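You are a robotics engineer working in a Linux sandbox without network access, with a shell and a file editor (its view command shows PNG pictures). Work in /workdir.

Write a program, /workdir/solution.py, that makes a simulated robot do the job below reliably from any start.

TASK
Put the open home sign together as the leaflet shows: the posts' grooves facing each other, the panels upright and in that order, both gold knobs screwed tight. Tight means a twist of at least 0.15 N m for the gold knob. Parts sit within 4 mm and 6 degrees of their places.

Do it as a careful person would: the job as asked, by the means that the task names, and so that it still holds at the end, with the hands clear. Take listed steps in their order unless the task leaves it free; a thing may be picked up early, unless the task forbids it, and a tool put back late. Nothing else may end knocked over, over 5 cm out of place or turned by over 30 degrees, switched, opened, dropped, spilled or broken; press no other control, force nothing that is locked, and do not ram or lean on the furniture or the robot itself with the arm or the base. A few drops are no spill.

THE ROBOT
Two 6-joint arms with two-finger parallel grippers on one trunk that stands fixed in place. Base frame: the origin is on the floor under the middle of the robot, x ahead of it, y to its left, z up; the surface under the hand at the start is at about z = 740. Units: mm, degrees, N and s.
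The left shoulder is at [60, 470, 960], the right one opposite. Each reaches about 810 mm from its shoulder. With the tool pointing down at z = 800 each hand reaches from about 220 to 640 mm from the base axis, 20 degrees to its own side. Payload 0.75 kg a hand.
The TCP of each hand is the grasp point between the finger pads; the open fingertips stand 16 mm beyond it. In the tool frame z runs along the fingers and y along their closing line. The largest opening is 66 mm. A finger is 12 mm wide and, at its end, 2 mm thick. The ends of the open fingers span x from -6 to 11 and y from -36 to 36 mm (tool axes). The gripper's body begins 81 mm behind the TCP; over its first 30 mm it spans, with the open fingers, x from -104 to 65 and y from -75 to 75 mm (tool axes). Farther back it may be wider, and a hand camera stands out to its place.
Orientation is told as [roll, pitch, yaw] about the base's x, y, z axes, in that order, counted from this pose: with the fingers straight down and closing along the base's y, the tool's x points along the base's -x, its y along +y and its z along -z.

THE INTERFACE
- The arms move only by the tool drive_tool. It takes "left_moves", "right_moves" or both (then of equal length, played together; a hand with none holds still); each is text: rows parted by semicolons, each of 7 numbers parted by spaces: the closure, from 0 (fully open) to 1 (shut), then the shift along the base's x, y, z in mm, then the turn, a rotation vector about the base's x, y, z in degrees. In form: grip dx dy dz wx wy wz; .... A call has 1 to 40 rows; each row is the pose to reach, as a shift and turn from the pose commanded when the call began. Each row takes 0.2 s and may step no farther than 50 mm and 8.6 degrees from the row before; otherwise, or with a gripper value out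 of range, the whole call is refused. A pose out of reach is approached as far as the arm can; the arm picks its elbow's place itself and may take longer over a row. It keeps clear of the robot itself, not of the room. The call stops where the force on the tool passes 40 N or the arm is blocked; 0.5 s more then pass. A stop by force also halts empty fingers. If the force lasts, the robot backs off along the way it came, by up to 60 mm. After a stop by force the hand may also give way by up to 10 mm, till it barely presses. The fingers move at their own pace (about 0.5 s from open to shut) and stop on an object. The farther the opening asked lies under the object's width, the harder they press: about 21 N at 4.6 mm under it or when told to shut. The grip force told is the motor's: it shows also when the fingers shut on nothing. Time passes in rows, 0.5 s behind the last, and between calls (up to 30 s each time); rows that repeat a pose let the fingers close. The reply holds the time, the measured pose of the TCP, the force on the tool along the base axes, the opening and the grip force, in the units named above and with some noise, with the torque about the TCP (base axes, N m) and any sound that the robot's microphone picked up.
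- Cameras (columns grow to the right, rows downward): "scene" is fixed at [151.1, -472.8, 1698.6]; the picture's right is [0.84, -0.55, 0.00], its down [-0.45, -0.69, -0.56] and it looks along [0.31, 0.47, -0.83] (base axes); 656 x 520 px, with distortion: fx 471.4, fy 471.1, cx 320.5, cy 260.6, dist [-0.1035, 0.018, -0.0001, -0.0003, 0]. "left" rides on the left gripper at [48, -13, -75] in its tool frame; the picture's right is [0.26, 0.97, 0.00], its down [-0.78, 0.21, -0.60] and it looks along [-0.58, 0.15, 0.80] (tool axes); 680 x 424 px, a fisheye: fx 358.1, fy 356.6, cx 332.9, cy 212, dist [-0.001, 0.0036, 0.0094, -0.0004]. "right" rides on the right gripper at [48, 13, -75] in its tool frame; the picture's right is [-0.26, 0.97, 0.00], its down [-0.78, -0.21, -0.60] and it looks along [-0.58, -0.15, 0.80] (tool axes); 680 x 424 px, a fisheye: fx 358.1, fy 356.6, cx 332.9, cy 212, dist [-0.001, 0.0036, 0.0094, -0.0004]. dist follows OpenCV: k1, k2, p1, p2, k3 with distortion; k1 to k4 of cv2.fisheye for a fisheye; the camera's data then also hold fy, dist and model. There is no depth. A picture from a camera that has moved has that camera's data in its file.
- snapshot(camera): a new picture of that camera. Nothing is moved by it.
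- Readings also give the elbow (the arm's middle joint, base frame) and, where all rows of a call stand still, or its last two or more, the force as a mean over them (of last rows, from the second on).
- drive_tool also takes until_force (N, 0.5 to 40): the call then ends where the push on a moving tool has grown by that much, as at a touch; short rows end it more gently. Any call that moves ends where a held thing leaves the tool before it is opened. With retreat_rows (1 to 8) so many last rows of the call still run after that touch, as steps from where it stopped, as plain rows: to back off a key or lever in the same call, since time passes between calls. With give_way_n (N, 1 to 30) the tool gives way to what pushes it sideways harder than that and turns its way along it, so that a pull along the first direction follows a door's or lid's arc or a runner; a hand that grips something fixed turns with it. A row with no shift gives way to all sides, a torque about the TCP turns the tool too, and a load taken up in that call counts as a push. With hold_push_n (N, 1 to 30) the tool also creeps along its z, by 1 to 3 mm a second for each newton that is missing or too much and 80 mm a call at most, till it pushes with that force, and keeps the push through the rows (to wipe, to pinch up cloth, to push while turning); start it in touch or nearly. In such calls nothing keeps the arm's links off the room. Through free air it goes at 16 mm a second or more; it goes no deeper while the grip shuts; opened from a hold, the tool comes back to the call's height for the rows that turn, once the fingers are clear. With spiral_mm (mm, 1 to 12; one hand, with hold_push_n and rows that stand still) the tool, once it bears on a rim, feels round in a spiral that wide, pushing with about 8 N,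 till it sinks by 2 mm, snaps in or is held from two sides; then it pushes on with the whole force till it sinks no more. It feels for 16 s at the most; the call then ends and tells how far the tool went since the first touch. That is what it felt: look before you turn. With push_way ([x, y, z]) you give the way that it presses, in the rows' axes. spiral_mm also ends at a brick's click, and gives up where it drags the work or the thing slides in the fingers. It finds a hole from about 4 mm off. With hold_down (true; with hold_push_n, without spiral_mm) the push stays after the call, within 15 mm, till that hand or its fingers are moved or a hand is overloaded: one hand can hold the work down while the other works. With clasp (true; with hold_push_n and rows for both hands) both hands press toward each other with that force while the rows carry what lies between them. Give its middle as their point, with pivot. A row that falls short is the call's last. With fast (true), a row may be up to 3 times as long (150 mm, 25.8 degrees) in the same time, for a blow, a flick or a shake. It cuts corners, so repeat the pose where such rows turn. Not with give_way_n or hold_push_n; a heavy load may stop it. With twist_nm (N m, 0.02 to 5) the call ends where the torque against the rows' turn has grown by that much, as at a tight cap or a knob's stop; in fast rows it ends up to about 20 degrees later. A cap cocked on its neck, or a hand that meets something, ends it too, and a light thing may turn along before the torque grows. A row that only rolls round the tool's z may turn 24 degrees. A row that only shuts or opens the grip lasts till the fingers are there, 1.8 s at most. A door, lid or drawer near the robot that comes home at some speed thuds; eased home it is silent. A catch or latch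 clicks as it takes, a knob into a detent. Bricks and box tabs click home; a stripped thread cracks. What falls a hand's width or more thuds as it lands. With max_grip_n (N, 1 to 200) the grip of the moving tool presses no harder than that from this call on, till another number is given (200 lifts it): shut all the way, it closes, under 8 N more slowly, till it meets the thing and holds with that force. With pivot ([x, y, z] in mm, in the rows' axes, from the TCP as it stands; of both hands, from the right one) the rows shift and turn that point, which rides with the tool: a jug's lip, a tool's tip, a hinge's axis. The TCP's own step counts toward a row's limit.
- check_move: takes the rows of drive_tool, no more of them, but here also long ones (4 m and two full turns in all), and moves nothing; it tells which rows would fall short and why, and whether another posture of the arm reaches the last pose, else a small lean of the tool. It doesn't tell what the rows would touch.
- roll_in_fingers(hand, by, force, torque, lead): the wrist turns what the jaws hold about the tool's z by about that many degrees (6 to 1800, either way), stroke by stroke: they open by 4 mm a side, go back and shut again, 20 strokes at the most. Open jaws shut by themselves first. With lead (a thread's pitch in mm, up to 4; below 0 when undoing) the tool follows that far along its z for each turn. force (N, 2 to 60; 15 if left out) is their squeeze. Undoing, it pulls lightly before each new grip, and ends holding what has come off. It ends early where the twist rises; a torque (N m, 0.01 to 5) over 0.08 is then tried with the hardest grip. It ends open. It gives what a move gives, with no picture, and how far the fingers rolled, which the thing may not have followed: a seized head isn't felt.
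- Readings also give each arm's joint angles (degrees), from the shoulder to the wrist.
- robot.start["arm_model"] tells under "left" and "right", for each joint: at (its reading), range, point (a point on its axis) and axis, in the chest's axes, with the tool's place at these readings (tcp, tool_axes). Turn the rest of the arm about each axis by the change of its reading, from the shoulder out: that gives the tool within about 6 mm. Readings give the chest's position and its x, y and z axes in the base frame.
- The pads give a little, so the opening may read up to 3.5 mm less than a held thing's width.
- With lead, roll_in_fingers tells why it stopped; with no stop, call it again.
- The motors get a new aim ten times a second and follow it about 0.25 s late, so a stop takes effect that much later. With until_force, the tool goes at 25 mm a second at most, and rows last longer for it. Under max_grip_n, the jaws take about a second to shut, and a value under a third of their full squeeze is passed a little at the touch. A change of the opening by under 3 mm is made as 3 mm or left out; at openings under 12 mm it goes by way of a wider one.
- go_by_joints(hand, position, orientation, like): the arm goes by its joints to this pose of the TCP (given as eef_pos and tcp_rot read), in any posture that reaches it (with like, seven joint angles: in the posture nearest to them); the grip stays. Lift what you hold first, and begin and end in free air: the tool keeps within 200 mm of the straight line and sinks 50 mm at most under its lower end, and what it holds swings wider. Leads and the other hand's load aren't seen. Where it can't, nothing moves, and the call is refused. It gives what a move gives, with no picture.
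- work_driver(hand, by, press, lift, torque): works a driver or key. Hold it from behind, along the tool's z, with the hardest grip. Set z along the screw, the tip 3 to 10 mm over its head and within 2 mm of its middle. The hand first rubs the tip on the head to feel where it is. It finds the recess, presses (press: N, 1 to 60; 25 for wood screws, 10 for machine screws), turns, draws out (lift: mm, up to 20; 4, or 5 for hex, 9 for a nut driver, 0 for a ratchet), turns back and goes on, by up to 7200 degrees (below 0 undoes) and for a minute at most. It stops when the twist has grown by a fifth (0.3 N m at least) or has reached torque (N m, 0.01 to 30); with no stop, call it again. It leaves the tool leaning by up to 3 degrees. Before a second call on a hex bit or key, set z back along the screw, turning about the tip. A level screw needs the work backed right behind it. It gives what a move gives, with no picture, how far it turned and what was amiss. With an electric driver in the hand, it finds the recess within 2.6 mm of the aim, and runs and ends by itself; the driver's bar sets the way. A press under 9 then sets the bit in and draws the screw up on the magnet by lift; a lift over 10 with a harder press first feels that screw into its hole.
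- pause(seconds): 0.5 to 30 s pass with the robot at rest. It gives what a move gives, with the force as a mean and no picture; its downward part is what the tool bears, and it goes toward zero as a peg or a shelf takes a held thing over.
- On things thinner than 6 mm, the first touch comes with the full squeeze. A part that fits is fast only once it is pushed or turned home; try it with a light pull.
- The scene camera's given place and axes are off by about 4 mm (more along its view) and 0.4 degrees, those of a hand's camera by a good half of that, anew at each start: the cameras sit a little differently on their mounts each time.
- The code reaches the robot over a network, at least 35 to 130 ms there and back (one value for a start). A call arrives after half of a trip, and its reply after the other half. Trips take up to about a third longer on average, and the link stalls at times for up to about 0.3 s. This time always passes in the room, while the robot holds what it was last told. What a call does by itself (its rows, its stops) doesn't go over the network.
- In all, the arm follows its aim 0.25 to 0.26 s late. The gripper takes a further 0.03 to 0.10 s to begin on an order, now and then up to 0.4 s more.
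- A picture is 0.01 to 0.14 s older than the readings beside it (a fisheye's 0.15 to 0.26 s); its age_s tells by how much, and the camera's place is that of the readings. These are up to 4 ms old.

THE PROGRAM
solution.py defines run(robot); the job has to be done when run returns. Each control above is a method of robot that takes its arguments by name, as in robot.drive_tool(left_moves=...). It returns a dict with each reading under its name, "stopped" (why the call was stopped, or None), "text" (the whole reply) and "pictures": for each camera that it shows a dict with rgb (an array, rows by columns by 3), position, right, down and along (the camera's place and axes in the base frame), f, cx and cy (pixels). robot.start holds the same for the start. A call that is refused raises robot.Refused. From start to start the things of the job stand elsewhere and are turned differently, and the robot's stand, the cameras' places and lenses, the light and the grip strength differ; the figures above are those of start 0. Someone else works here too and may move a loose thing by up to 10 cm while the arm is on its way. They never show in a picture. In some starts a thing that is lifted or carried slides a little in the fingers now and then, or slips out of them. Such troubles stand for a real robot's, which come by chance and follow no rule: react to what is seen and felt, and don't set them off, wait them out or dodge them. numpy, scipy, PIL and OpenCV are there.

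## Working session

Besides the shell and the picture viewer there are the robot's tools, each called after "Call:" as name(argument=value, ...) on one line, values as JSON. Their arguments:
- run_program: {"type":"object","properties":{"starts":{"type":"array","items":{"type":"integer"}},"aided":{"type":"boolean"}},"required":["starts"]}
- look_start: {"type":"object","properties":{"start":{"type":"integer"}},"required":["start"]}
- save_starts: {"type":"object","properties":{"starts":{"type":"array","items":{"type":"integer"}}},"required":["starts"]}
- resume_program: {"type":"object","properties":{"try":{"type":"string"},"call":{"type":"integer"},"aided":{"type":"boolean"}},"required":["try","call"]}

Start 0 reads:
time_s: 0.0
left_eef_pos: [352.4, 224.8, 1058.2]
left_tcp_rot: [0.6, 0.6, -0.2]
left_contact_force: [-0.4, 0.0, -0.2]
left_torque: [-0.05, 0.01, -0.02]
left_gripper_width: 66.0
left_grasp_force: 0.0
left_joint angles: [40.0, 4.8, 0.0, 84.5, 0.0, 91.6, 39.7]
left_elbow: [124.9, 416.2, 1253.9]
right_eef_pos: [341.5, -85.4, 997.2]
right_tcp_rot: [-0.8, 0.6, 0.3]
right_contact_force: [-0.3, -0.6, -0.5]
right_torque: [0.02, -0.02, 0.02]
right_gripper_width: 66.0
right_grasp_force: 0.1
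right_joint angles: [53.8, 24.9, 0.0, 67.1, 0.1, 89.0, 53.5]
right_elbow: [165.8, -324.9, 1206.9]
chest position: [-0.0, 0.1, 959.8]
chest axes: [[1.0, 0.0, 0.0], [0.0, 1.0, 0.0], [0.0, 0.0, 1.0]]
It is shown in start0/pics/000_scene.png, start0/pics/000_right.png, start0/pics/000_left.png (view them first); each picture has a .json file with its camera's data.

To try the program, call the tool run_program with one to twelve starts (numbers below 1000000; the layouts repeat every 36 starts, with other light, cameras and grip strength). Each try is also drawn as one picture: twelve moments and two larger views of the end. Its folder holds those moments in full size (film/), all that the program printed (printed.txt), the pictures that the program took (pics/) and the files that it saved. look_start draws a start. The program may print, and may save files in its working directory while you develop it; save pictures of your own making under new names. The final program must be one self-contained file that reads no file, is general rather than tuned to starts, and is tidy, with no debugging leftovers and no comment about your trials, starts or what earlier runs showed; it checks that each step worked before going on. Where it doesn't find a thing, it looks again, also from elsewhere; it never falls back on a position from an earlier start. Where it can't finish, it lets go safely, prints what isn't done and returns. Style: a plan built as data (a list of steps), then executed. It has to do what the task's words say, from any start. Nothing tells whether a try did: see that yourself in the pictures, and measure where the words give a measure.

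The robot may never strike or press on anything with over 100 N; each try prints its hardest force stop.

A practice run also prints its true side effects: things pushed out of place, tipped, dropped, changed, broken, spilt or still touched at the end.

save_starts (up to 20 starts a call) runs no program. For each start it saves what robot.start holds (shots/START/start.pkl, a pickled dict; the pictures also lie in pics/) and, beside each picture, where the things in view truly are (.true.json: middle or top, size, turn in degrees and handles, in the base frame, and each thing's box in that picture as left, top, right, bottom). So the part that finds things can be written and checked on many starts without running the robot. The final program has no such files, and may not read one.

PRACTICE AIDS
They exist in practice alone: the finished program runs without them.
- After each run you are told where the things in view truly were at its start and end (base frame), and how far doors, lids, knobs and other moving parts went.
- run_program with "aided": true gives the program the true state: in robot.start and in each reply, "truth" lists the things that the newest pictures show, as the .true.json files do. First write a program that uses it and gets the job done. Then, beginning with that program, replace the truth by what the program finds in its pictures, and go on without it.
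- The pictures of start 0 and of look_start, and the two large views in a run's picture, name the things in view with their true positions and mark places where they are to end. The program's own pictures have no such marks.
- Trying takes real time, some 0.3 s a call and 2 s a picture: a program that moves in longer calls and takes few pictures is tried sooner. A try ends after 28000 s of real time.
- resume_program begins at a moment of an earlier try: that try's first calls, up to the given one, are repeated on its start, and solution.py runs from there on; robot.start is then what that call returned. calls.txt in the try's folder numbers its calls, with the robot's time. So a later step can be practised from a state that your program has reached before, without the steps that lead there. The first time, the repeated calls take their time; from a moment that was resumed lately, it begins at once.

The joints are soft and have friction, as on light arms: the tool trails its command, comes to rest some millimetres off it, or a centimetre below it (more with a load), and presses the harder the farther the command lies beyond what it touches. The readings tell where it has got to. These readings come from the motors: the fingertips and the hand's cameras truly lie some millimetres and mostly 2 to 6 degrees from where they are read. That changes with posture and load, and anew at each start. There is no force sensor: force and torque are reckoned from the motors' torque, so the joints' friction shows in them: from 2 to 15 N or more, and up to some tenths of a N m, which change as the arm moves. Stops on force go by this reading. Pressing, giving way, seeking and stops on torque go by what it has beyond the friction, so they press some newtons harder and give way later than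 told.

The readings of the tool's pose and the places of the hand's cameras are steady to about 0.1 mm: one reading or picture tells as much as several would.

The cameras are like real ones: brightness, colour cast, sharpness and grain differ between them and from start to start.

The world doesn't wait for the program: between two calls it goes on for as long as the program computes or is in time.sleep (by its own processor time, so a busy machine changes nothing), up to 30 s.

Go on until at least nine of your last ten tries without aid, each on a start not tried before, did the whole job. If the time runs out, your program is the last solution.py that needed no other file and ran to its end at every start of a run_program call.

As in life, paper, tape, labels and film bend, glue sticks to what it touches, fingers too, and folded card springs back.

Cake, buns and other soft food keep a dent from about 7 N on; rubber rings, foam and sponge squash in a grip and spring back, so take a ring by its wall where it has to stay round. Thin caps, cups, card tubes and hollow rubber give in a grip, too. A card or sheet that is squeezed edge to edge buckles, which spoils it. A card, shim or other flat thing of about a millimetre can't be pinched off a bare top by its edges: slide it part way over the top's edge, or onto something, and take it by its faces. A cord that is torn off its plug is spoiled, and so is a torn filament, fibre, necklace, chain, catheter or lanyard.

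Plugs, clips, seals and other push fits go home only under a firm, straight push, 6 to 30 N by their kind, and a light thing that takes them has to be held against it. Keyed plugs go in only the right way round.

```bash
cd /workdir; ls -laR . | head -50; for f in start0/pics/*.json; do echo $f; cat $f; echo; done; nproc; free -g; python3 -c "import cv2, scipy, numpy; print(cv2.__version__, scipy.__version__, numpy.__version__)"; pip list 2>/dev/null
```

```text
.:
total 16
drwxr-xr-x  4 agent agent 4096 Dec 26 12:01 .
drwxr-xr-x 22 root  root  4096 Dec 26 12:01 ..
drwxr-xr-x  2 agent agent 4096 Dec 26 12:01 pics
drwxr-xr-x  3 agent agent 4096 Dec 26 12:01 start0

./pics:
total 8
drwxr-xr-x 2 agent agent 4096 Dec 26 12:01 .
drwxr-xr-x 4 agent agent 4096 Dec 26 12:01 ..

./start0:
total 12
drwxr-xr-x 3 agent agent 4096 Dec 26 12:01 .
drwxr-xr-x 4 agent agent 4096 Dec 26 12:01 ..
drwxr-xr-x 2 agent agent 4096 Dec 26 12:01 pics

./start0/pics:
total 1216
drwxr-xr-x 2 agent agent   4096 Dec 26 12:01 .
drwxr-xr-x 3 agent agent   4096 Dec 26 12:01 ..
-rw-r--r-- 1 agent agent    270 Jan  1  1970 000_left.json
-rw-r--r-- 1 agent agent 434002 Jan  1  1970 000_left.png
-rw-r--r-- 1 agent agent    274 Jan  1  1970 000_right.json
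-rw-r--r-- 1 agent agent 350953 Jan  1  1970 000_right.png
-rw-r--r-- 1 agent agent    275 Jan  1  1970 000_scene.json
-rw-r--r-- 1 agent agent 435114 Jan  1  1970 000_scene.png
start0/pics/000_left.json
{"position": [305.9, 211.7, 1134.4], "right": [-0.2526, 0.9675, 0.0118], "down": [0.7829, 0.1972, 0.59], "along": [0.5686, 0.1582, -0.8072], "f": 358.1, "cx": 332.9, "cy": 212.0, "fy": 356.6, "dist": [-0.001, 0.0036, 0.0094, -0.0004], "model": "fisheye", "age_s": 0.196}
start0/pics/000_right.json
{"position": [294.6, -71.1, 1071.7], "right": [0.2514, 0.9677, -0.0166], "down": [0.7831, -0.1934, 0.5911], "along": [0.5688, -0.1616, -0.8064], "f": 358.1, "cx": 332.9, "cy": 212.0, "fy": 356.6, "dist": [-0.001, 0.0036, 0.0094, -0.0004], "model": "fisheye", "age_s": 0.186}
start0/pics/000_scene.json
{"position": [151.1, -472.8, 1698.6], "right": [0.8361, -0.5486, 0.0], "down": [-0.4541, -0.692, -0.5611], "along": [0.3079, 0.4692, -0.8277], "f": 471.4, "cx": 320.5, "cy": 260.6, "fy": 471.1, "dist": [-0.1035, 0.018, -0.0001, -0.0003, 0], "model": "radial", "age_s": 0.032}
2
               total        used        free      shared  buff/cache   available
Mem:               3           0           3           0           0           3
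Swap:              0           0           0
4.12.0 1.16.1 2.3.5
```

View /workdir/start0/pics/000_scene.png

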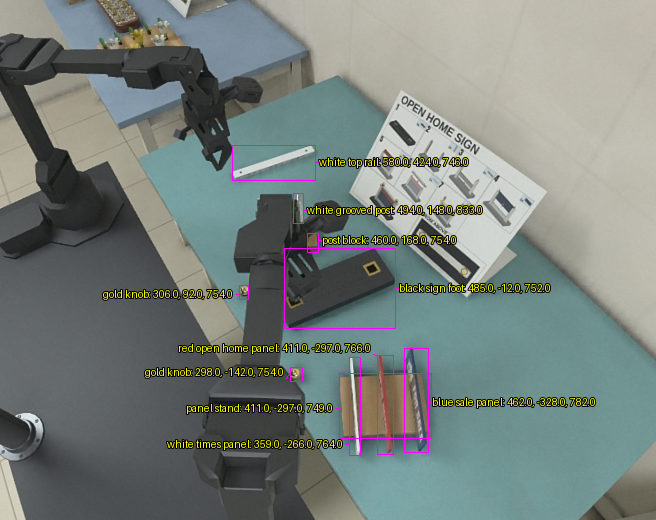

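View /workdir/start0/pics/000_right.png

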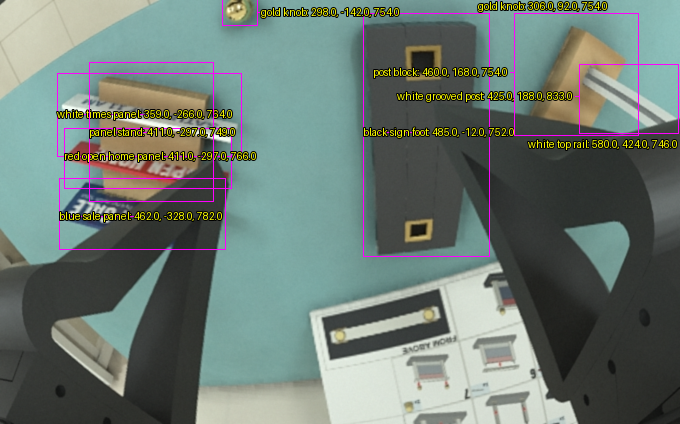

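View /workdir/start0/pics/000_left.png

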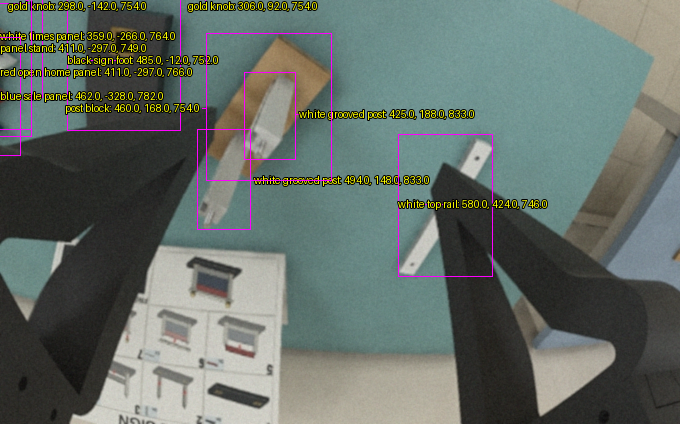

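Call:
save_starts(starts=[0,1,2,3,4,5,6,7,8,9,10,11,12,13,14,15,16,17,18,19])

```text
shots/0: start.pkl, pics/000_scene.true.json, pics/000_right.true.json, pics/000_left.true.json
shots/1: start.pkl, pics/000_scene.true.json, pics/000_right.true.json, pics/000_left.true.json
shots/2: start.pkl, pics/000_scene.true.json, pics/000_right.true.json, pics/000_left.true.json
shots/3: start.pkl, pics/000_scene.true.json, pics/000_right.true.json, pics/000_left.true.json
shots/4: start.pkl, pics/000_scene.true.json, pics/000_right.true.json, pics/000_left.true.json
shots/5: start.pkl, pics/000_scene.true.json, pics/000_right.true.json, pics/000_left.true.json
shots/6: start.pkl, pics/000_scene.true.json, pics/000_right.true.json, pics/000_left.true.json
shots/7: start.pkl, pics/000_scene.true.json, pics/000_right.true.json, pics/000_left.true.json
shots/8: start.pkl, pics/000_scene.true.json, pics/000_right.true.json, pics/000_left.true.json
shots/9: start.pkl, pics/000_scene.true.json, pics/000_right.true.json, pics/000_left.true.json
shots/10: start.pkl, pics/000_scene.true.json, pics/000_right.true.json, pics/000_left.true.json
shots/11: start.pkl, pics/000_scene.true.json, pics/000_right.true.json, pics/000_left.true.json
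shots/12: start.pkl, pics/000_scene.true.json, pics/000_right.true.json, pics/000_left.true.json
shots/13: start.pkl, pics/000_scene.true.json, pics/000_right.true.json, pics/000_left.true.json
shots/14: start.pkl, pics/000_scene.true.json, pics/000_right.true.json, pics/000_left.true.json
shots/15: start.pkl, pics/000_scene.true.json, pics/000_right.true.json, pics/000_left.true.json
shots/16: start.pkl, pics/000_scene.true.json, pics/000_right.true.json, pics/000_left.true.json
shots/17: start.pkl, pics/000_scene.true.json, pics/000_right.true.json, pics/000_left.true.json
shots/18: start.pkl, pics/000_scene.true.json, pics/000_right.true.json, pics/000_left.true.json
shots/19: start.pkl, pics/000_scene.true.json, pics/000_right.true.json, pics/000_left.true.json
```

Call:
look_start(start=1)

```text
time_s: 0.0
left_eef_pos: [395.4, 284.7, 1003.2]
left_tcp_rot: [0.5, 0.8, -0.1]
left_contact_force: [-0.9, -0.1, 0.0]
left_torque: [0.0, -0.05, 0.03]
left_gripper_width: 66.0
left_grasp_force: 0.0
left_joint angles: [28.9, 6.0, 0.0, 93.4, 0.0, 81.6, 28.7]
left_elbow: [139.1, 426.0, 1251.7]
right_eef_pos: [286.9, -25.7, 1040.9]
right_tcp_rot: [-0.9, 0.4, 0.3]
right_contact_force: [0.4, 0.5, -0.9]
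right_torque: [-0.04, -0.01, 0.01]
right_gripper_width: 66.0
right_grasp_force: 0.1
right_joint angles: [62.9, 31.5, 0.0, 47.8, 0.0, 101.7, 62.6]
right_elbow: [153.8, -285.1, 1185.0]
chest position: [-0.0, 0.1, 960.2]
chest axes: [[1.0, 0.0, 0.0], [0.0, 1.0, 0.0], [0.0, 0.0, 1.0]]
pictures: runs/002_start1/pics/000_scene.png, runs/002_start1/pics/000_right.png, runs/002_start1/pics/000_left.png
```

```bash
cd /workdir; ls -R shots/0 runs; for f in shots/0/pics/*.true.json; do echo $f; cat $f; echo; done; python3 -c "
import pickle
d=pickle.load(open('shots/0/start.pkl','rb'))
for k,v in d.items():
    if k=='pictures':
        for c,p in v.items(): print(c,{a:(b if a!='rgb' else b.shape) for a,b in p.items()})
    else: print(k,':',v)
"
```

```text
runs:
002_start1

runs/002_start1:
pics

runs/002_start1/pics:
000_left.json
000_left.png
000_right.json
000_right.png
000_scene.json
000_scene.png

shots/0:
pics
start.pkl

shots/0/pics:
000_left.json
000_left.png
000_left.true.json
000_right.json
000_right.png
000_right.true.json
000_scene.json
000_scene.png
000_scene.true.json
shots/0/pics/000_left.true.json
{"time_s": 0.0, "things": [{"name": "black sign foot", "centre": [485.0, -12.0, 752.0], "size": [270.0, 100.0, 24.0], "yaw": 172.0, "tilt": 0, "foot_top_z": [740.0, 764.0], "box": [67, -13, 180, 130]}, {"name": "white grooved post", "centre": [425.0, 188.0, 833.0], "size": [20.0, 20.0, 175.0], "yaw": -120.0, "tilt": 0, "foot_top_z": [746.0, 921.0], "box": [244, 72, 295, 159]}, {"name": "white grooved post", "centre": [494.0, 148.0, 833.0], "size": [20.0, 20.0, 175.0], "yaw": -120.0, "tilt": 0, "foot_top_z": [746.0, 921.0], "box": [197, 129, 250, 229]}, {"name": "white times panel", "centre": [359.0, -266.0, 764.0], "size": [189.0, 5.0, 32.0], "yaw": -121.0, "tilt": 0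, "foot_top_z": [748.0, 780.0], "box": [-73, -29, 42, 97]}, {"name": "blue sale panel", "centre": [462.0, -328.0, 782.0], "size": [189.0, 5.0, 68.0], "yaw": -121.0, "tilt": 0, "foot_top_z": [748.0, 816.0], "box": [-80, 37, 20, 155]}, {"name": "red open home panel", "centre": [411.0, -297.0, 766.0], "size": [189.0, 5.0, 36.0], "yaw": -121.0, "tilt": 0, "foot_top_z": [748.0, 784.0], "box": [-78, 3, 31, 129]}, {"name": "white top rail", "centre": [580.0, 424.0, 746.0], "size": [244.0, 26.0, 12.0], "yaw": 172.0, "tilt": 0, "foot_top_z": [740.0, 752.0], "box": [398, 134, 492, 276]}, {"name": "gold knob", "centre": [298.0, -142.0, 754.0], "size": [25.0, 25.0, 29.0], "yaw": -85.0, "tilt": 0, "foot_top_z": [740.0, 769.0], "box": [8, -43, 48, -4]}, {"name": "gold knob", "centre": [306.0, 92.0, 754.0], "size": [25.0, 25.0, 29.0], "yaw": 31.0, "tilt": 0, "foot_top_z": [740.0, 769.0], "box": [188, -46, 222, -17]}, {"name": "post block", "centre": [460.0, 168.0, 754.0], "size": [70.0, 160.0, 28.0], "yaw": -120.0, "tilt": 0, "foot_top_z": [740.0, 768.0], "box": [206, 33, 331, 180]}, {"name": "panel stand", "centre": [411.0, -297.0, 749.0], "size": [120.0, 170.0, 19.0], "yaw": -121.0, "tilt": 0, "foot_top_z": [740.0, 759.0], "box": [-79, -40, 31, 136]}]}
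shots/0/pics/000_right.true.json
{"time_s": 0.0, "things": [{"name": "black sign foot", "centre": [485.0, -12.0, 752.0], "size": [270.0, 100.0, 24.0], "yaw": 172.0, "tilt": 0, "foot_top_z": [740.0, 764.0], "box": [363, 13, 489, 256]}, {"name": "white grooved post", "centre": [425.0, 188.0, 833.0], "size": [20.0, 20.0, 175.0], "yaw": -120.0, "tilt": 0, "foot_top_z": [746.0, 921.0], "box": [579, 64, 678, 133]}, {"name": "white grooved post", "centre": [494.0, 148.0, 833.0], "size": [20.0, 20.0, 175.0], "yaw": -120.0, "tilt": 0, "foot_top_z": [746.0, 921.0]}, {"name": "white times panel", "centre": [359.0, -266.0, 764.0], "size": [189.0, 5.0, 32.0], "yaw": -121.0, "tilt": 0, "foot_top_z": [748.0, 780.0], "box": [57, 73, 241, 156]}, {"name": "blue sale panel", "centre": [462.0, -328.0, 782.0], "size": [189.0, 5.0, 68.0], "yaw": -121.0, "tilt": 0, "foot_top_z": [748.0, 816.0], "box": [59, 178, 225, 249]}, {"name": "red open home panel", "centre": [411.0, -297.0, 766.0], "size": [189.0, 5.0, 36.0], "yaw": -121.0, "tilt": 0, "foot_top_z": [748.0, 784.0], "box": [64, 128, 231, 188]}, {"name": "white top rail", "centre": [580.0, 424.0, 746.0], "size": [244.0, 26.0, 12.0], "yaw": 172.0, "tilt": 0, "foot_top_z": [740.0, 752.0], "box": [681, 73, 721, 126]}, {"name": "gold knob", "centre": [298.0, -142.0, 754.0], "size": [25.0, 25.0, 29.0], "yaw": -85.0, "tilt": 0, "foot_top_z": [740.0, 769.0], "box": [222, -6, 257, 25]}, {"name": "gold knob", "centre": [306.0, 92.0, 754.0], "size": [25.0, 25.0, 29.0], "yaw": 31.0, "tilt": 0, "foot_top_z": [740.0, 769.0], "box": [478, -51, 519, -16]}, {"name": "post block", "centre": [460.0, 168.0, 754.0], "size": [70.0, 160.0, 28.0], "yaw": -120.0, "tilt": 0, "foot_top_z": [740.0, 768.0], "box": [514, 13, 638, 135]}, {"name": "panel stand", "centre":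 [411.0, -297.0, 749.0], "size": [120.0, 170.0, 19.0], "yaw": -121.0, "tilt": 0, "foot_top_z": [740.0, 759.0], "box": [89, 62, 213, 201]}]}
shots/0/pics/000_scene.true.json
{"time_s": 0.0, "things": [{"name": "black sign foot", "centre": [485.0, -12.0, 752.0], "size": [270.0, 100.0, 24.0], "yaw": 172.0, "tilt": 0, "foot_top_z": [740.0, 764.0], "box": [284, 248, 395, 328]}, {"name": "white grooved post", "centre": [425.0, 188.0, 833.0], "size": [20.0, 20.0, 175.0], "yaw": -120.0, "tilt": 0, "foot_top_z": [746.0, 921.0]}, {"name": "white grooved post", "centre": [494.0, 148.0, 833.0], "size": [20.0, 20.0, 175.0], "yaw": -120.0, "tilt": 0, "foot_top_z": [746.0, 921.0], "box": [293, 193, 303, 223]}, {"name": "white times panel", "centre": [359.0, -266.0, 764.0], "size": [189.0, 5.0, 32.0], "yaw": -121.0, "tilt": 0, "foot_top_z": [748.0, 780.0], "box": [349, 357, 360, 455]}, {"name": "blue sale panel", "centre": [462.0, -328.0, 782.0], "size": [189.0, 5.0, 68.0], "yaw": -121.0, "tilt": 0, "foot_top_z": [748.0, 816.0], "box": [404, 348, 428, 452]}, {"name": "red open home panel", "centre": [411.0, -297.0, 766.0], "size": [189.0, 5.0, 36.0], "yaw": -121.0, "tilt": 0, "foot_top_z": [748.0, 784.0], "box": [377, 355, 393, 454]}, {"name": "white top rail", "centre": [580.0, 424.0, 746.0], "size": [244.0, 26.0, 12.0], "yaw": 172.0, "tilt": 0, "foot_top_z": [740.0, 752.0], "box": [232, 145, 315, 180]}, {"name": "gold knob", "centre": [298.0, -142.0, 754.0], "size": [25.0, 25.0, 29.0], "yaw": -85.0, "tilt": 0, "foot_top_z": [740.0, 769.0], "box": [290, 367, 302, 381]}, {"name": "gold knob", "centre": [306.0, 92.0, 754.0], "size": [25.0, 25.0, 29.0], "yaw": 31.0, "tilt": 0, "foot_top_z": [740.0, 769.0], "box": [239, 285, 248, 299]}, {"name": "post block", "centre": [460.0, 168.0, 754.0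], "size": [70.0, 160.0, 28.0], "yaw": -120.0, "tilt": 0, "foot_top_z": [740.0, 768.0], "box": [307, 233, 318, 252]}, {"name": "panel stand", "centre": [411.0, -297.0, 749.0], "size": [120.0, 170.0, 19.0], "yaw": -121.0, "tilt": 0, "foot_top_z": [740.0, 759.0], "box": [339, 373, 431, 438]}]}
stopped : None
text : time_s: 0.0
left_eef_pos: [352.4, 224.8, 1058.2]
left_tcp_rot: [0.6, 0.6, -0.2]
left_contact_force: [-0.4, 0.0, -0.2]
left_torque: [-0.05, 0.01, -0.02]
left_gripper_width: 66.0
left_grasp_force: 0.0
left_joint angles: [40.0, 4.8, 0.0, 84.5, 0.0, 91.6, 39.7]
left_elbow: [124.9, 416.2, 1253.9]
right_eef_pos: [341.5, -85.4, 997.2]
right_tcp_rot: [-0.8, 0.6, 0.3]
right_contact_force: [-0.3, -0.6, -0.5]
right_torque: [0.02, -0.02, 0.02]
right_gripper_width: 66.0
right_grasp_force: 0.1
right_joint angles: [53.8, 24.9, 0.0, 67.1, 0.1, 89.0, 53.5]
right_elbow: [165.8, -324.9, 1206.9]
chest position: [-0.0, 0.1, 959.8]
chest axes: [[1.0, 0.0, 0.0], [0.0, 1.0, 0.0], [0.0, 0.0, 1.0]]
time_s : 0.0
left_eef_pos : [352.4, 224.8, 1058.2]
left_tcp_rot : [0.6, 0.6, -0.2]
left_contact_force : [-0.4, 0.0, -0.2]
left_torque : [-0.05, 0.01, -0.02]
left_gripper_width : 66.0
left_grasp_force : 0.0
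left_joint angles : [40.0, 4.8, 0.0, 84.5, 0.0, 91.6, 39.7]
left_elbow : [124.9, 416.2, 1253.9]
right_eef_pos : [341.5, -85.4, 997.2]
right_tcp_rot : [-0.8, 0.6, 0.3]
right_contact_force : [-0.3, -0.6, -0.5]
right_torque : [0.02, -0.02, 0.02]
right_gripper_width : 66.0
right_grasp_force : 0.1
right_joint angles : [53.8, 24.9, 0.0, 67.1, 0.1, 89.0, 53.5]
right_elbow : [165.8, -324.9, 1206.9]
chest position : [-0.0, 0.1, 959.8]
chest axes : [[1.0, 0.0, 0.0], [0.0, 1.0, 0.0], [0.0, 0.0, 1.0]]
scene {'position': array([ 151.1, -472.8, 1698.6]), 'right': array([ 0.8361, -0.5486,  0.    ]), 'down': array([-0.4541, -0.692 , -0.5611]), 'along': array([ 0.3079,  0.4692, -0.8277]), 'f': 471.4, 'cx': 320.5, 'cy': 260.6, 'fy': 471.1, 'dist': array([-1.035e-01,  1.800e-02, -1.000e-04, -3.000e-04,  0.000e+00]), 'model': 'radial', 'age_s': 0.032, 'rgb': (520, 656, 3)}
right {'position': array([ 294.6,  -71.1, 1071.7]), 'right': array([ 0.2514,  0.9677, -0.0166]), 'down': array([ 0.7831, -0.1934,  0.5911]), 'along': array([ 0.5688, -0.1616, -0.8064]), 'f': 358.1, 'cx': 332.9, 'cy': 212.0, 'fy': 356.6, 'dist': array([-0.001 ,  0.0036,  0.0094, -0.0004]), 'model': 'fisheye', 'age_s': 0.186, 'rgb': (424, 680, 3)}
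left {'position': array([ 305.9,  211.7, 1134.4]), 'right': array([-0.2526,  0.9675,  0.0118]), 'down': array([0.7829, 0.1972, 0.59  ]), 'along': array([ 0.5686,  0.1582, -0.8072]), 'f': 358.1, 'cx': 332.9, 'cy': 212.0, 'fy': 356.6, 'dist': array([-0.001 ,  0.0036,  0.0094, -0.0004]), 'model': 'fisheye', 'age_s': 0.196, 'rgb': (424, 680, 3)}
arm_model : {'left': {'at': [40.01, 4.8, 0.0, 84.48, -0.04, 91.59, 39.75], 'range': [[-175.0, 175.0], [-104.0, 70.0], [0.0, 0.0], [2.0, 178.0], [-175.0, 175.0], [-105.0, 126.0], [-175.0, 175.0]], 'point': [[60.0, 470.0, -48.0], [60.0, 470.0, 0.0], [60.0, 470.0, 0.0], [124.7, 415.7, 294.0], [277.9, 287.1, 296.5], [354.5, 222.8, 297.7], [353.3, 223.9, 193.0]], 'axis': [[0.0, 0.0, -1.0], [0.6429, 0.7659, 0.0], [0.0, 0.0, 0.0], [0.6429, 0.7659, 0.0], [-0.7659, 0.6429, -0.0125], [0.6429, 0.766, 0.0007], [0.0112, -0.0104, 0.9999]], 'slides': [False, False, False, False, False, False, False], 'tcp': [352.3, 224.9, 98.0], 'tool_axes': [[-0.9999, 0.0037, 0.0105], [0.0038, 0.9999, 0.0103], [-0.0104, 0.0104, -0.9999]]}, 'right': {'at': [53.79, 24.88, 0.0, 67.09, 0.07, 89.02, 53.48], 'range': [[-175.0, 175.0], [-104.0, 70.0], [0.0, 0.0], [2.0, 178.0], [-175.0, 175.0], [-105.0, 126.0], [-175.0, 175.0]], 'point': [[60.0, -470.0, -48.1], [60.0, -470.0, 0.0], [60.0, -470.0, 0.0], [166.5, -324.6, 247.1], [284.6, -163.3, 240.2], [343.6, -82.7, 236.8], [342.5, -84.0, 132.1]], 'axis': [[0.0, 0.0, 1.0], [-0.8068, 0.5908, 0.0], [0.0, 0.0, 0.0], [-0.8068, 0.5908, 0.0], [0.5904, 0.8064, -0.0344], [-0.8068, 0.5908, 0.0012], [-0.0111, -0.0131, -0.9999]], 'slides': [False, False, False, False, False, False, False], 'tcp': [341.5, -85.3, 37.1], 'tool_axes': [[-0.9999, -0.0045, 0.0104], [-0.0046, 0.9999, -0.0131], [-0.0103, -0.0131, -0.9999]]}}
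```

View /workdir/runs/002_start1/pics/000_scene.png

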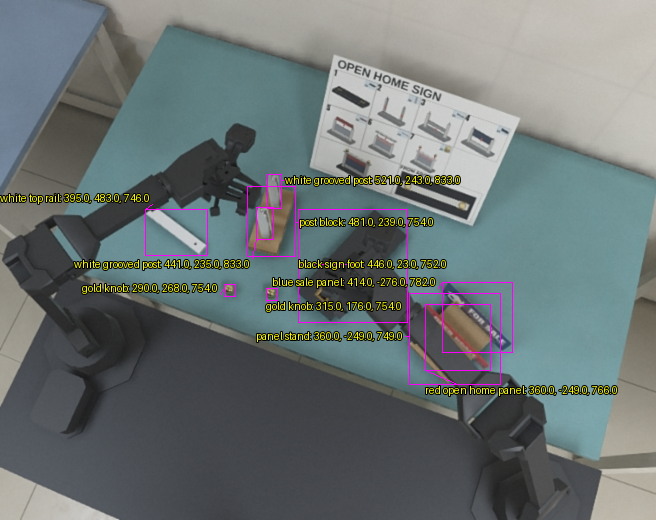

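Call:
save_starts(starts=[20,21,22,23,24,25,26,27,28,29,30,31,32,33,34,35])

```text
shots/20: start.pkl, pics/000_scene.true.json, pics/000_right.true.json, pics/000_left.true.json
shots/21: start.pkl, pics/000_scene.true.json, pics/000_right.true.json, pics/000_left.true.json
shots/22: start.pkl, pics/000_scene.true.json, pics/000_right.true.json, pics/000_left.true.json
shots/23: start.pkl, pics/000_scene.true.json, pics/000_right.true.json, pics/000_left.true.json
shots/24: start.pkl, pics/000_scene.true.json, pics/000_right.true.json, pics/000_left.true.json
shots/25: start.pkl, pics/000_scene.true.json, pics/000_right.true.json, pics/000_left.true.json
shots/26: start.pkl, pics/000_scene.true.json, pics/000_right.true.json, pics/000_left.true.json
shots/27: start.pkl, pics/000_scene.true.json, pics/000_right.true.json, pics/000_left.true.json
shots/28: start.pkl, pics/000_scene.true.json, pics/000_right.true.json, pics/000_left.true.json
shots/29: start.pkl, pics/000_scene.true.json, pics/000_right.true.json, pics/000_left.true.json
shots/30: start.pkl, pics/000_scene.true.json, pics/000_right.true.json, pics/000_left.true.json
shots/31: start.pkl, pics/000_scene.true.json, pics/000_right.true.json, pics/000_left.true.json
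shots/32: start.pkl, pics/000_scene.true.json, pics/000_right.true.json, pics/000_left.true.json
shots/33: start.pkl, pics/000_scene.true.json, pics/000_right.true.json, pics/000_left.true.json
shots/34: start.pkl, pics/000_scene.true.json, pics/000_right.true.json, pics/000_left.true.json
shots/35: start.pkl, pics/000_scene.true.json, pics/000_right.true.json, pics/000_left.true.json
```

```bash
cd /workdir; mkdir -p dev view; cat > dev/survey.py <<'E'
import pickle, json, numpy as np, cv2
for s in range(36):
    try: d=pickle.load(open(f'shots/{s}/start.pkl','rb'))
    except: continue
    th={}
    for c in ['scene','left','right']:
        for t in json.load(open(f'shots/{s}/pics/000_{c}.true.json'))['things']:
            th[(t['name'],tuple(t['centre']))]=t
    p=d['pictures']['scene']
    print('==',s,'cam',p['position'],p['along'],p['f'],p['rgb'].shape,d['pictures']['left']['rgb'].shape,d['pictures']['left']['f'],d['pictures']['left']['model'],'L',d['left_eef_pos'],'R',d['right_eef_pos'],d['chest position'])
    for k,t in sorted(th.items()):
        print('   ',t['name'],t['centre'],t['size'],t['yaw'],t['tilt'],t['foot_top_z'], {a:b for a,b in t.items() if a not in('name','centre','size','yaw','tilt','foot_top_z','box')})
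E
python3 dev/survey.py | head -150
```

```text
== 0 cam [ 151.1 -472.8 1698.6] [ 0.3079  0.4692 -0.8277] 471.4 (520, 656, 3) (424, 680, 3) 358.1 fisheye L [352.4, 224.8, 1058.2] R [341.5, -85.4, 997.2] [-0.0, 0.1, 959.8]
    black sign foot [485.0, -12.0, 752.0] [270.0, 100.0, 24.0] 172.0 0 [740.0, 764.0] {}
    blue sale panel [462.0, -328.0, 782.0] [189.0, 5.0, 68.0] -121.0 0 [748.0, 816.0] {}
    gold knob [298.0, -142.0, 754.0] [25.0, 25.0, 29.0] -85.0 0 [740.0, 769.0] {}
    gold knob [306.0, 92.0, 754.0] [25.0, 25.0, 29.0] 31.0 0 [740.0, 769.0] {}
    panel stand [411.0, -297.0, 749.0] [120.0, 170.0, 19.0] -121.0 0 [740.0, 759.0] {}
    post block [460.0, 168.0, 754.0] [70.0, 160.0, 28.0] -120.0 0 [740.0, 768.0] {}
    red open home panel [411.0, -297.0, 766.0] [189.0, 5.0, 36.0] -121.0 0 [748.0, 784.0] {}
    white grooved post [425.0, 188.0, 833.0] [20.0, 20.0, 175.0] -120.0 0 [746.0, 921.0] {}
    white grooved post [494.0, 148.0, 833.0] [20.0, 20.0, 175.0] -120.0 0 [746.0, 921.0] {}
    white times panel [359.0, -266.0, 764.0] [189.0, 5.0, 32.0] -121.0 0 [748.0, 780.0] {}
    white top rail [580.0, 424.0, 746.0] [244.0, 26.0, 12.0] 172.0 0 [740.0, 752.0] {}
== 1 cam [ -18.   -67.  2157.5] [ 0.3088  0.1143 -0.9442] 641.4 (520, 656, 3) (424, 680, 3) 358.1 fisheye L [395.4, 284.7, 1003.2] R [286.9, -25.7, 1040.9] [-0.0, 0.1, 960.2]
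    black sign foot [446.0, 23.0, 752.0] [270.0, 100.0, 24.0] 159.0 0 [740.0, 764.0] {}
    blue sale panel [414.0, -276.0, 782.0] [189.0, 5.0, 68.0] -117.0 0 [748.0, 816.0] {}
    gold knob [290.0, 268.0, 754.0] [25.0, 25.0, 29.0] 144.0 0 [740.0, 769.0] {}
    gold knob [315.0, 176.0, 754.0] [25.0, 25.0, 29.0] 63.0 0 [740.0, 769.0] {}
    panel stand [360.0, -249.0, 749.0] [120.0, 170.0, 19.0] -117.0 0 [740.0, 759.0] {}
    post block [481.0, 239.0, 754.0] [70.0, 160.0, 28.0] -85.0 0 [740.0, 768.0] {}
    red open home panel [360.0, -249.0, 766.0] [189.0, 5.0, 36.0] -117.0 0 [748.0, 784.0] {}
    white grooved post [441.0, 235.0, 833.0] [20.0, 20.0, 175.0] -85.0 0 [746.0, 921.0] {}
    white grooved post [521.0, 243.0, 833.0] [20.0, 20.0, 175.0] -85.0 0 [746.0, 921.0] {}
    white times panel [307.0, -221.0, 764.0] [189.0, 5.0, 32.0] -117.0 0 [748.0, 780.0] {}
    white top rail [395.0, 483.0, 746.0] [244.0, 26.0, 12.0] -107.0 0 [740.0, 752.0] {}
== 2 cam [ 152.  -878.8 1372.2] [ 0.3047  0.7705 -0.56  ] 572.3 (520, 656, 3) (424, 680, 3) 358.1 fisheye L [282.5, 60.2, 1042.8] R [356.7, -216.9, 1021.9] [-0.0, -0.0, 959.9]
    black sign foot [458.0, -50.0, 752.0] [270.0, 100.0, 24.0] 11.0 0 [740.0, 764.0] {}
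    blue sale panel [553.0, -430.0, 782.0] [189.0, 5.0, 68.0] -106.0 0 [748.0, 816.0] {}
    gold knob [363.0, -213.0, 754.0] [25.0, 25.0, 29.0] -45.0 0 [740.0, 769.0] {}
    gold knob [475.0, -207.0, 754.0] [25.0, 25.0, 29.0] 120.0 0 [740.0, 769.0] {}
    panel stand [495.0, -413.0, 749.0] [120.0, 170.0, 19.0] -106.0 0 [740.0, 759.0] {}
    post block [415.0, 87.0, 754.0] [70.0, 160.0, 28.0] -98.0 0 [740.0, 768.0] {}
    red open home panel [495.0, -413.0, 766.0] [189.0, 5.0, 36.0] -106.0 0 [748.0, 784.0] {}
    white grooved post [375.0, 92.0, 833.0] [20.0, 20.0, 175.0] -98.0 0 [746.0, 921.0] {}
    white grooved post [455.0, 82.0, 833.0] [20.0, 20.0, 175.0] -98.0 0 [746.0, 921.0] {}
    white times panel [437.0, -397.0, 764.0] [189.0, 5.0, 32.0] -106.0 0 [748.0, 780.0] {}
    white top rail [594.0, 179.0, 746.0] [244.0, 26.0, 12.0] -103.0 0 [740.0, 752.0] {}
== 3 cam [ 486.2  806.4 1459.6] [ 0.0189 -0.7578 -0.6522] 481.8 (520, 656, 3) (424, 680, 3) 358.1 fisheye L [390.9, 212.4, 989.2] R [342.4, -79.0, 1003.9] [0.0, 0.1, 960.1]
    black sign foot [543.0, 35.0, 752.0] [270.0, 100.0, 24.0] -2.0 0 [740.0, 764.0] {}
    blue sale panel [607.0, -351.0, 782.0] [189.0, 5.0, 68.0] -81.0 0 [748.0, 816.0] {}
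    gold knob [375.0, 178.0, 754.0] [25.0, 25.0, 29.0] -146.0 0 [740.0, 769.0] {}
    gold knob [470.0, -104.0, 754.0] [25.0, 25.0, 29.0] -177.0 0 [740.0, 769.0] {}
    panel stand [548.0, -360.0, 749.0] [120.0, 170.0, 19.0] -81.0 0 [740.0, 759.0] {}
    post block [511.0, 222.0, 754.0] [70.0, 160.0, 28.0] -123.0 0 [740.0, 768.0] {}
    red open home panel [548.0, -360.0, 766.0] [189.0, 5.0, 36.0] -81.0 0 [748.0, 784.0] {}
    white grooved post [477.0, 244.0, 833.0] [20.0, 20.0, 175.0] -123.0 0 [746.0, 921.0] {}
    white grooved post [545.0, 200.0, 833.0] [20.0, 20.0, 175.0] -123.0 0 [746.0, 921.0] {}
    white times panel [488.0, -370.0, 764.0] [189.0, 5.0, 32.0] -81.0 0 [748.0, 780.0] {}
    white top rail [531.0, 386.0, 746.0] [244.0, 26.0, 12.0] 159.0 0 [740.0, 752.0] {}
== 4 cam [ 384.1 -549.9 1666.6] [ 0.1614  0.5352 -0.8292] 441.0 (520, 656, 3) (424, 680, 3) 358.1 fisheye L [317.6, 154.2, 1051.2] R [334.9, -110.0, 1029.3] [0.0, 0.1, 959.9]
    black sign foot [483.0, -16.0, 752.0] [270.0, 100.0, 24.0] -91.0 0 [740.0, 764.0] {}
    blue sale panel [607.0, -283.0, 782.0] [189.0, 5.0, 68.0] -73.0 0 [748.0, 816.0] {}
    gold knob [384.0, -208.0, 754.0] [25.0, 25.0, 29.0] 117.0 0 [740.0, 769.0] {}
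    gold knob [648.0, -44.0, 754.0] [25.0, 25.0, 29.0] -31.0 0 [740.0, 769.0] {}
    panel stand [550.0, -301.0, 749.0] [120.0, 170.0, 19.0] -73.0 0 [740.0, 759.0] {}
    post block [534.0, 228.0, 754.0] [70.0, 160.0, 28.0] -91.0 0 [740.0, 768.0] {}
    red open home panel [550.0, -301.0, 766.0] [189.0, 5.0, 36.0] -73.0 0 [748.0, 784.0] {}
    white grooved post [494.0, 228.0, 833.0] [20.0, 20.0, 175.0] -91.0 0 [746.0, 921.0] {}
    white grooved post [574.0, 227.0, 833.0] [20.0, 20.0, 175.0] -91.0 0 [746.0, 921.0] {}
    white times panel [492.0, -319.0, 764.0] [189.0, 5.0, 32.0] -73.0 0 [748.0, 780.0] {}
    white top rail [564.0, 430.0, 746.0] [244.0, 26.0, 12.0] 168.0 0 [740.0, 752.0] {}
== 5 cam [ 433.6 -755.5 1458.5] [ 0.1358  0.7377 -0.6613] 474.1 (520, 656, 3) (424, 680, 3) 358.1 fisheye L [324.5, 139.8, 1006.0] R [275.1, -88.1, 1070.5] [-0.0, -0.0, 960.0]
    black sign foot [567.0, 25.0, 752.0] [270.0, 100.0, 24.0] -80.0 0 [740.0, 764.0] {}
    blue sale panel [561.0, -272.0, 782.0] [189.0, 5.0, 68.0] -65.0 0 [748.0, 816.0] {}
    gold knob [377.0, -21.0, 754.0] [25.0, 25.0, 29.0] -32.0 0 [740.0, 769.0] {}
    gold knob [397.0, -169.0, 754.0] [25.0, 25.0, 29.0] 14.0 0 [740.0, 769.0] {}
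    panel stand [507.0, -298.0, 749.0] [120.0, 170.0, 19.0] -65.0 0 [740.0, 759.0] {}
    post block [493.0, 255.0, 754.0] [70.0, 160.0, 28.0] -91.0 0 [740.0, 768.0] {}
    red open home panel [507.0, -298.0, 766.0] [189.0, 5.0, 36.0] -65.0 0 [748.0, 784.0] {}
    white grooved post [453.0, 255.0, 833.0] [20.0, 20.0, 175.0] -91.0 0 [746.0, 921.0] {}
    white grooved post [533.0, 254.0, 833.0] [20.0, 20.0, 175.0] -91.0 0 [746.0, 921.0] {}
    white times panel [452.0, -323.0, 764.0] [189.0, 5.0, 32.0] -65.0 0 [748.0, 780.0] {}
    white top rail [595.0, 421.0, 746.0] [244.0, 26.0, 12.0] -147.0 0 [740.0, 752.0] {}
== 6 cam [ 250.4 -509.6 1657.9] [ 0.2243  0.523  -0.8223] 446.2 (520, 656, 3) (424, 680, 3) 358.1 fisheye L [355.2, 219.1, 987.8] R [333.5, -111.7, 982.2] [-0.0, -0.0, 960.0]
    black sign foot [490.0, -16.0, 752.0] [270.0, 100.0, 24.0] 106.0 0 [740.0, 764.0] {}
    blue sale panel [494.0, -310.0, 782.0] [189.0, 5.0, 68.0] -106.0 0 [748.0, 816.0] {}
    gold knob [284.0, 23.0, 754.0] [25.0, 25.0, 29.0] -11.0 0 [740.0, 769.0] {}
    gold knob [360.0, 184.0, 754.0] [25.0, 25.0, 29.0] 45.0 0 [740.0, 769.0] {}
    panel stand [437.0, -293.0, 749.0] [120.0, 170.0, 19.0] -106.0 0 [740.0, 759.0] {}
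    post block [543.0, 247.0, 754.0] [70.0, 160.0, 28.0] -111.0 0 [740.0, 768.0] {}
    red open home panel [437.0, -293.0, 766.0] [189.0, 5.0, 36.0] -106.0 0 [748.0, 784.0] {}
    white grooved post [506.0, 261.0, 833.0] [20.0, 20.0, 175.0] -111.0 0 [746.0, 921.0] {}
    white grooved post [580.0, 232.0, 833.0] [20.0, 20.0, 175.0] -111.0 0 [746.0, 921.0] {}
    white times panel [379.0, -276.0, 764.0] [189.0, 5.0, 32.0] -106.0 0 [748.0, 780.0] {}
    white top rail [476.0, 475.0, 746.0] [244.0, 26.0, 12.0] -96.0 0 [740.0, 752.0] {}
== 7 cam [-171.7 -887.6 2253.4] [ 0.2765  0.4882 -0.8278] 641.4 (520, 656, 3) (424, 680, 3) 358.1 fisheye L [332.9, 116.6, 1044.4] R [323.4, -140.7, 1017.4] [-0.0, -0.1, 960.0]
    black sign foot [407.0, -79.0, 752.0] [270.0, 100.0, 24.0] -111.0 0 [740.0, 764.0] {}
    blue sale panel [442.0, -346.0, 782.0] [189.0, 5.0, 68.0] -76.0 0 [748.0, 816.0] {}
    gold knob [557.0, 149.0, 754.0] [25.0, 25.0, 29.0] 129.0 0 [740.0, 769.0] {}
    gold knob [579.0, -62.0, 754.0] [25.0, 25.0, 29.0] -104.0 0 [740.0, 769.0] {}
    panel stand [383.0, -360.0, 749.0] [120.0, 170.0, 19.0] -76.0 0 [740.0, 759.0] {}
    post block [364.0, 137.0, 754.0] [70.0, 160.0, 28.0] -74.0 0 [740.0, 768.0] {}
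    red open home panel [383.0, -360.0, 766.0] [189.0, 5.0, 36.0] -76.0 0 [748.0, 784.0] {}
    white grooved post [326.0, 126.0, 833.0] [20.0, 20.0, 175.0] -74.0 0 [746.0, 921.0] {}
    white grooved post [403.0, 148.0, 833.0] [20.0, 20.0, 175.0] -74.0 0 [746.0, 921.0] {}
    white times panel [325.0, -374.0, 764.0] [189.0, 5.0, 32.0] -76.0 0 [748.0, 780.0] {}
    white top rail [382.0, 337.0, 746.0] [244.0, 26.0, 12.0] 147.0 0 [740.0, 752.0] {}
== 8 cam [-527.3 -863.6 1920.3] [ 0.5619  0.5725 -0.5971] 641.4 (520, 656, 3) (424, 680, 3) 358.1 fisheye L [471.3, 347.6, 997.5] R [345.3, -71.7, 1015.6] [-0.1, 0.0, 959.9]
    black sign foot [511.0, 111.0, 752.0] [270.0, 100.0, 24.0] 129.0 0 [740.0, 764.0] {}
    blue sale panel [582.0, -252.0, 782.0] [189.0, 5.0, 68.0] -115.0 0 [748.0, 816.0] {}
    gold knob [300.0, 64.0, 754.0] [25.0, 25.0, 29.0] 84.0 0 [740.0, 769.0] {}
    gold knob [353.0, 147.0, 754.0] [25.0, 25.0, 29.0] 165.0 0 [740.0, 769.0] {}
    panel stand [528.0, -227.0, 749.0] [120.0, 170.0, 19.0] -115.0 0 [740.0, 759.0] {}
    post block [528.0, 323.0, 754.0] [70.0, 160.0, 28.0] -89.0 0 [740.0, 768.0] {}
    red open home panel [528.0, -227.0, 766.0] [189.0, 5.0, 36.0] -115.0 0 [748.0, 784.0] {}
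    white grooved post [488.0, 322.0, 833.0] [20.0, 20.0, 175.0] -89.0 0 [746.0, 921.0] {}
    white grooved post [568.0, 323.0, 833.0] [20.0, 20.0, 175.0] -89.0 0 [746.0, 921.0] {}
    white times panel [473.0, -202.0, 764.0] [189.0, 5.0, 32.0] -115.0 0 [748.0, 780.0] {}
    white top rail [410.0, 442.0, 746.0] [244.0, 26.0, 12.0] -11.0 0 [740.0, 752.0] {}
== 9 cam [  91.8 1068.  1602.1] [ 0.296  -0.7278 -0.6187] 641.4 (520, 656, 3) (424, 680, 3) 358.1 fisheye L [325.7, 262.3, 1062.4] R [351.8, -6.2, 984.0] [-0.1, -0.3, 960.1]
    black sign foot [489.0, 55.0, 752.0] [270.0, 100.0, 24.0] -65.0 0 [740.0, 764.0] {}
    blue sale panel [509.0, -204.0, 782.0] [189.0, 5.0, 68.0] -57.0 0 [748.0, 816.0] {}
    gold knob [315.0, 238.0, 754.0] [25.0, 25.0, 29.0] 77.0 0 [740.0, 769.0] {}
    gold knob [355.0, 106.0, 754.0] [25.0, 25.0, 29.0] -165.0 0 [740.0, 769.0] {}
    panel stand [459.0, -237.0, 749.0] [120.0, 170.0, 19.0] -57.0 0 [740.0, 759.0] {}
    post block [541.0, 270.0, 754.0] [70.0, 160.0, 28.0] -78.0 0 [740.0, 768.0] {}
    red open home panel [459.0, -237.0, 766.0] [189.0, 5.0, 36.0] -57.0 0 [748.0, 784.0] {}
    white grooved post [502.0, 261.0, 833.0] [20.0, 20.0, 175.0] -78.0 0 [746.0, 921.0] {}
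    white grooved post [580.0, 278.0, 833.0] [20.0, 20.0, 175.0] -78.0 0 [746.0, 921.0] {}
    white times panel [408.0, -269.0, 764.0] [189.0, 5.0, 32.0] -57.0 0 [748.0, 780.0] {}
    white top rail [404.0, 406.0, 746.0] [244.0, 26.0, 12.0] 152.0 0 [740.0, 752.0] {}
== 10 cam [-461.1 -677.6 2198.3] [ 0.5074  0.3947 -0.766 ] 641.4 (520, 656, 3) (424, 680, 3) 358.1 fisheye L [424.8, 304.9, 1004.3] R [333.0, -115.2, 1041.2] [0.0, 0.0, 960.0]
    black sign foot [486.0, -17.0, 752.0] [270.0, 100.0, 24.0] 2.0 0 [740.0, 764.0] {}
    blue sale panel [480.0, -323.0, 782.0] [189.0, 5.0, 68.0] -94.0 0 [748.0, 816.0] {}
    gold knob [346.0, -134.0, 754.0] [25.0, 25.0, 29.0] 67.0 0 [740.0, 769.0] {}
    gold knob [346.0, 114.0, 754.0] [25.0, 25.0, 29.0] 30.0 0 [740.0, 769.0] {}
    panel stand [421.0, -318.0, 749.0] [120.0, 170.0, 19.0] -94.0 0 [740.0, 759.0] {}
    post block [522.0, 189.0, 754.0] [70.0, 160.0, 28.0] -123.0 0 [740.0, 768.0] {}
    red open home panel [421.0, -318.0, 766.0] [189.0, 5.0, 36.0] -94.0 0 [748.0, 784.0] {}
    white grooved post [489.0, 211.0, 833.0] [20.0, 20.0, 175.0] -123.0 0 [746.0, 921.0] {}
    white grooved post [556.0, 168.0, 833.0] [20.0, 20.0, 175.0] -123.0 0 [746.0, 921.0] {}
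    white times panel [361.0, -313.0, 764.0] [189.0, 5.0, 32.0] -94.0 0 [748.0, 780.0] {}
    white top rail [397.0, 463.0, 746.0] [244.0, 26.0, 12.0] -62.0 0 [740.0, 752.0] {}
== 11 cam [ 373.3 -571.5 1638.4] [ 0.0785  0.5922 -0.802 ] 449.0 (520, 656, 3) (424, 680, 3) 358.1 fisheye L [414.8, 311.7, 1063.1] R [285.7, -36.3, 1054.3] [0.1, -0.1, 960.0]
    black sign foot [427.0, 39.0, 752.0] [270.0, 100.0, 24.0] -160.0 0 [740.0, 764.0] {}
    blue sale panel [519.0, -300.0, 782.0] [189.0, 5.0, 68.0] -108.0 0 [748.0, 816.0] {}
    gold knob [290.0, 210.0, 754.0] [25.0, 25.0, 29.0] -179.0 0 [740.0, 769.0] {}
    gold knob [560.0, 217.0, 754.0] [25.0, 25.0, 29.0] -126.0 0 [740.0, 769.0] {}
    panel stand [462.0, -282.0, 749.0] [120.0, 170.0, 19.0] -108.0 0 [740.0, 759.0] {}
    post block [423.0, 234.0, 754.0] [70.0, 160.0, 28.0] -89.0 0 [740.0, 768.0] {}
    red open home panel [462.0, -282.0, 766.0] [189.0, 5.0, 36.0] -108.0 0 [748.0, 784.0] {}
    white grooved post [383.0, 233.0, 833.0] [20.0, 20.0, 175.0] -89.0 0 [746.0, 921.0] {}
    white grooved post [463.0, 235.0, 833.0] [20.0, 20.0, 175.0] -89.0 0 [746.0, 921.0] {}
    white times panel [405.0, -264.0, 764.0] [189.0, 5.0, 32.0] -108.0 0 [748.0, 780.0] {}
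    white top rail [507.0, 447.0, 746.0] [244.0, 26.0, 12.0] -177.0 0 [740.0, 752.0] {}
== 12 cam [  84.4 -631.4 1609.1] [ 0.3262  0.5265 -0.7851] 481.2 (520, 656, 3) (424, 680, 3) 358.1 fisheye L [330.2, 123.9, 982.8] R [351.9, -223.4, 1047.5] [0.1, 0.0, 960.1]
    black sign foot [428.0, -85.0, 752.0] [270.0, 100.0, 24.0] 177.0 0 [740.0, 764.0] {}
    blue sale panel [516.0, -403.0, 782.0] [189.0, 5.0, 68.0] -77.0 0 [748.0, 816.0] {}
    gold knob [509.0, -201.0, 754.0] [25.0, 25.0, 29.0] -19.0 0 [740.0, 769.0] {}
    gold knob [605.0, -212.0, 754.0] [25.0, 25.0, 29.0] 58.0 0 [740.0, 769.0] {}
    panel stand [458.0, -417.0, 749.0] [120.0, 170.0, 19.0] -77.0 0 [740.0, 759.0] {}Traceback (most recent call last):
  File "/workdir/dev/survey.py", line 12, in <module>
    print('   ',t['name'],t['centre'],t['size'],t['yaw'],t['tilt'],t['foot_top_z'], {a:b for a,b in t.items() if a not in('name','centre','size','yaw','tilt','foot_top_z','box')})
    ~~~~~^^^^^^^^^^^^^^^^^^^^^^^^^^^^^^^^^^^^^^^^^^^^^^^^^^^^^^^^^^^^^^^^^^^^^^^^^^^^^^^^^^^^^^^^^^^^^^^^^^^^^^^^^^^^^^^^^^^^^^^^^^^^^^^^^^^^^^^^^^^^^^^^^^^^^^^^^^^^^^^^^^^^^^^^^^
BrokenPipeError: [Errno 32] Broken pipe
```

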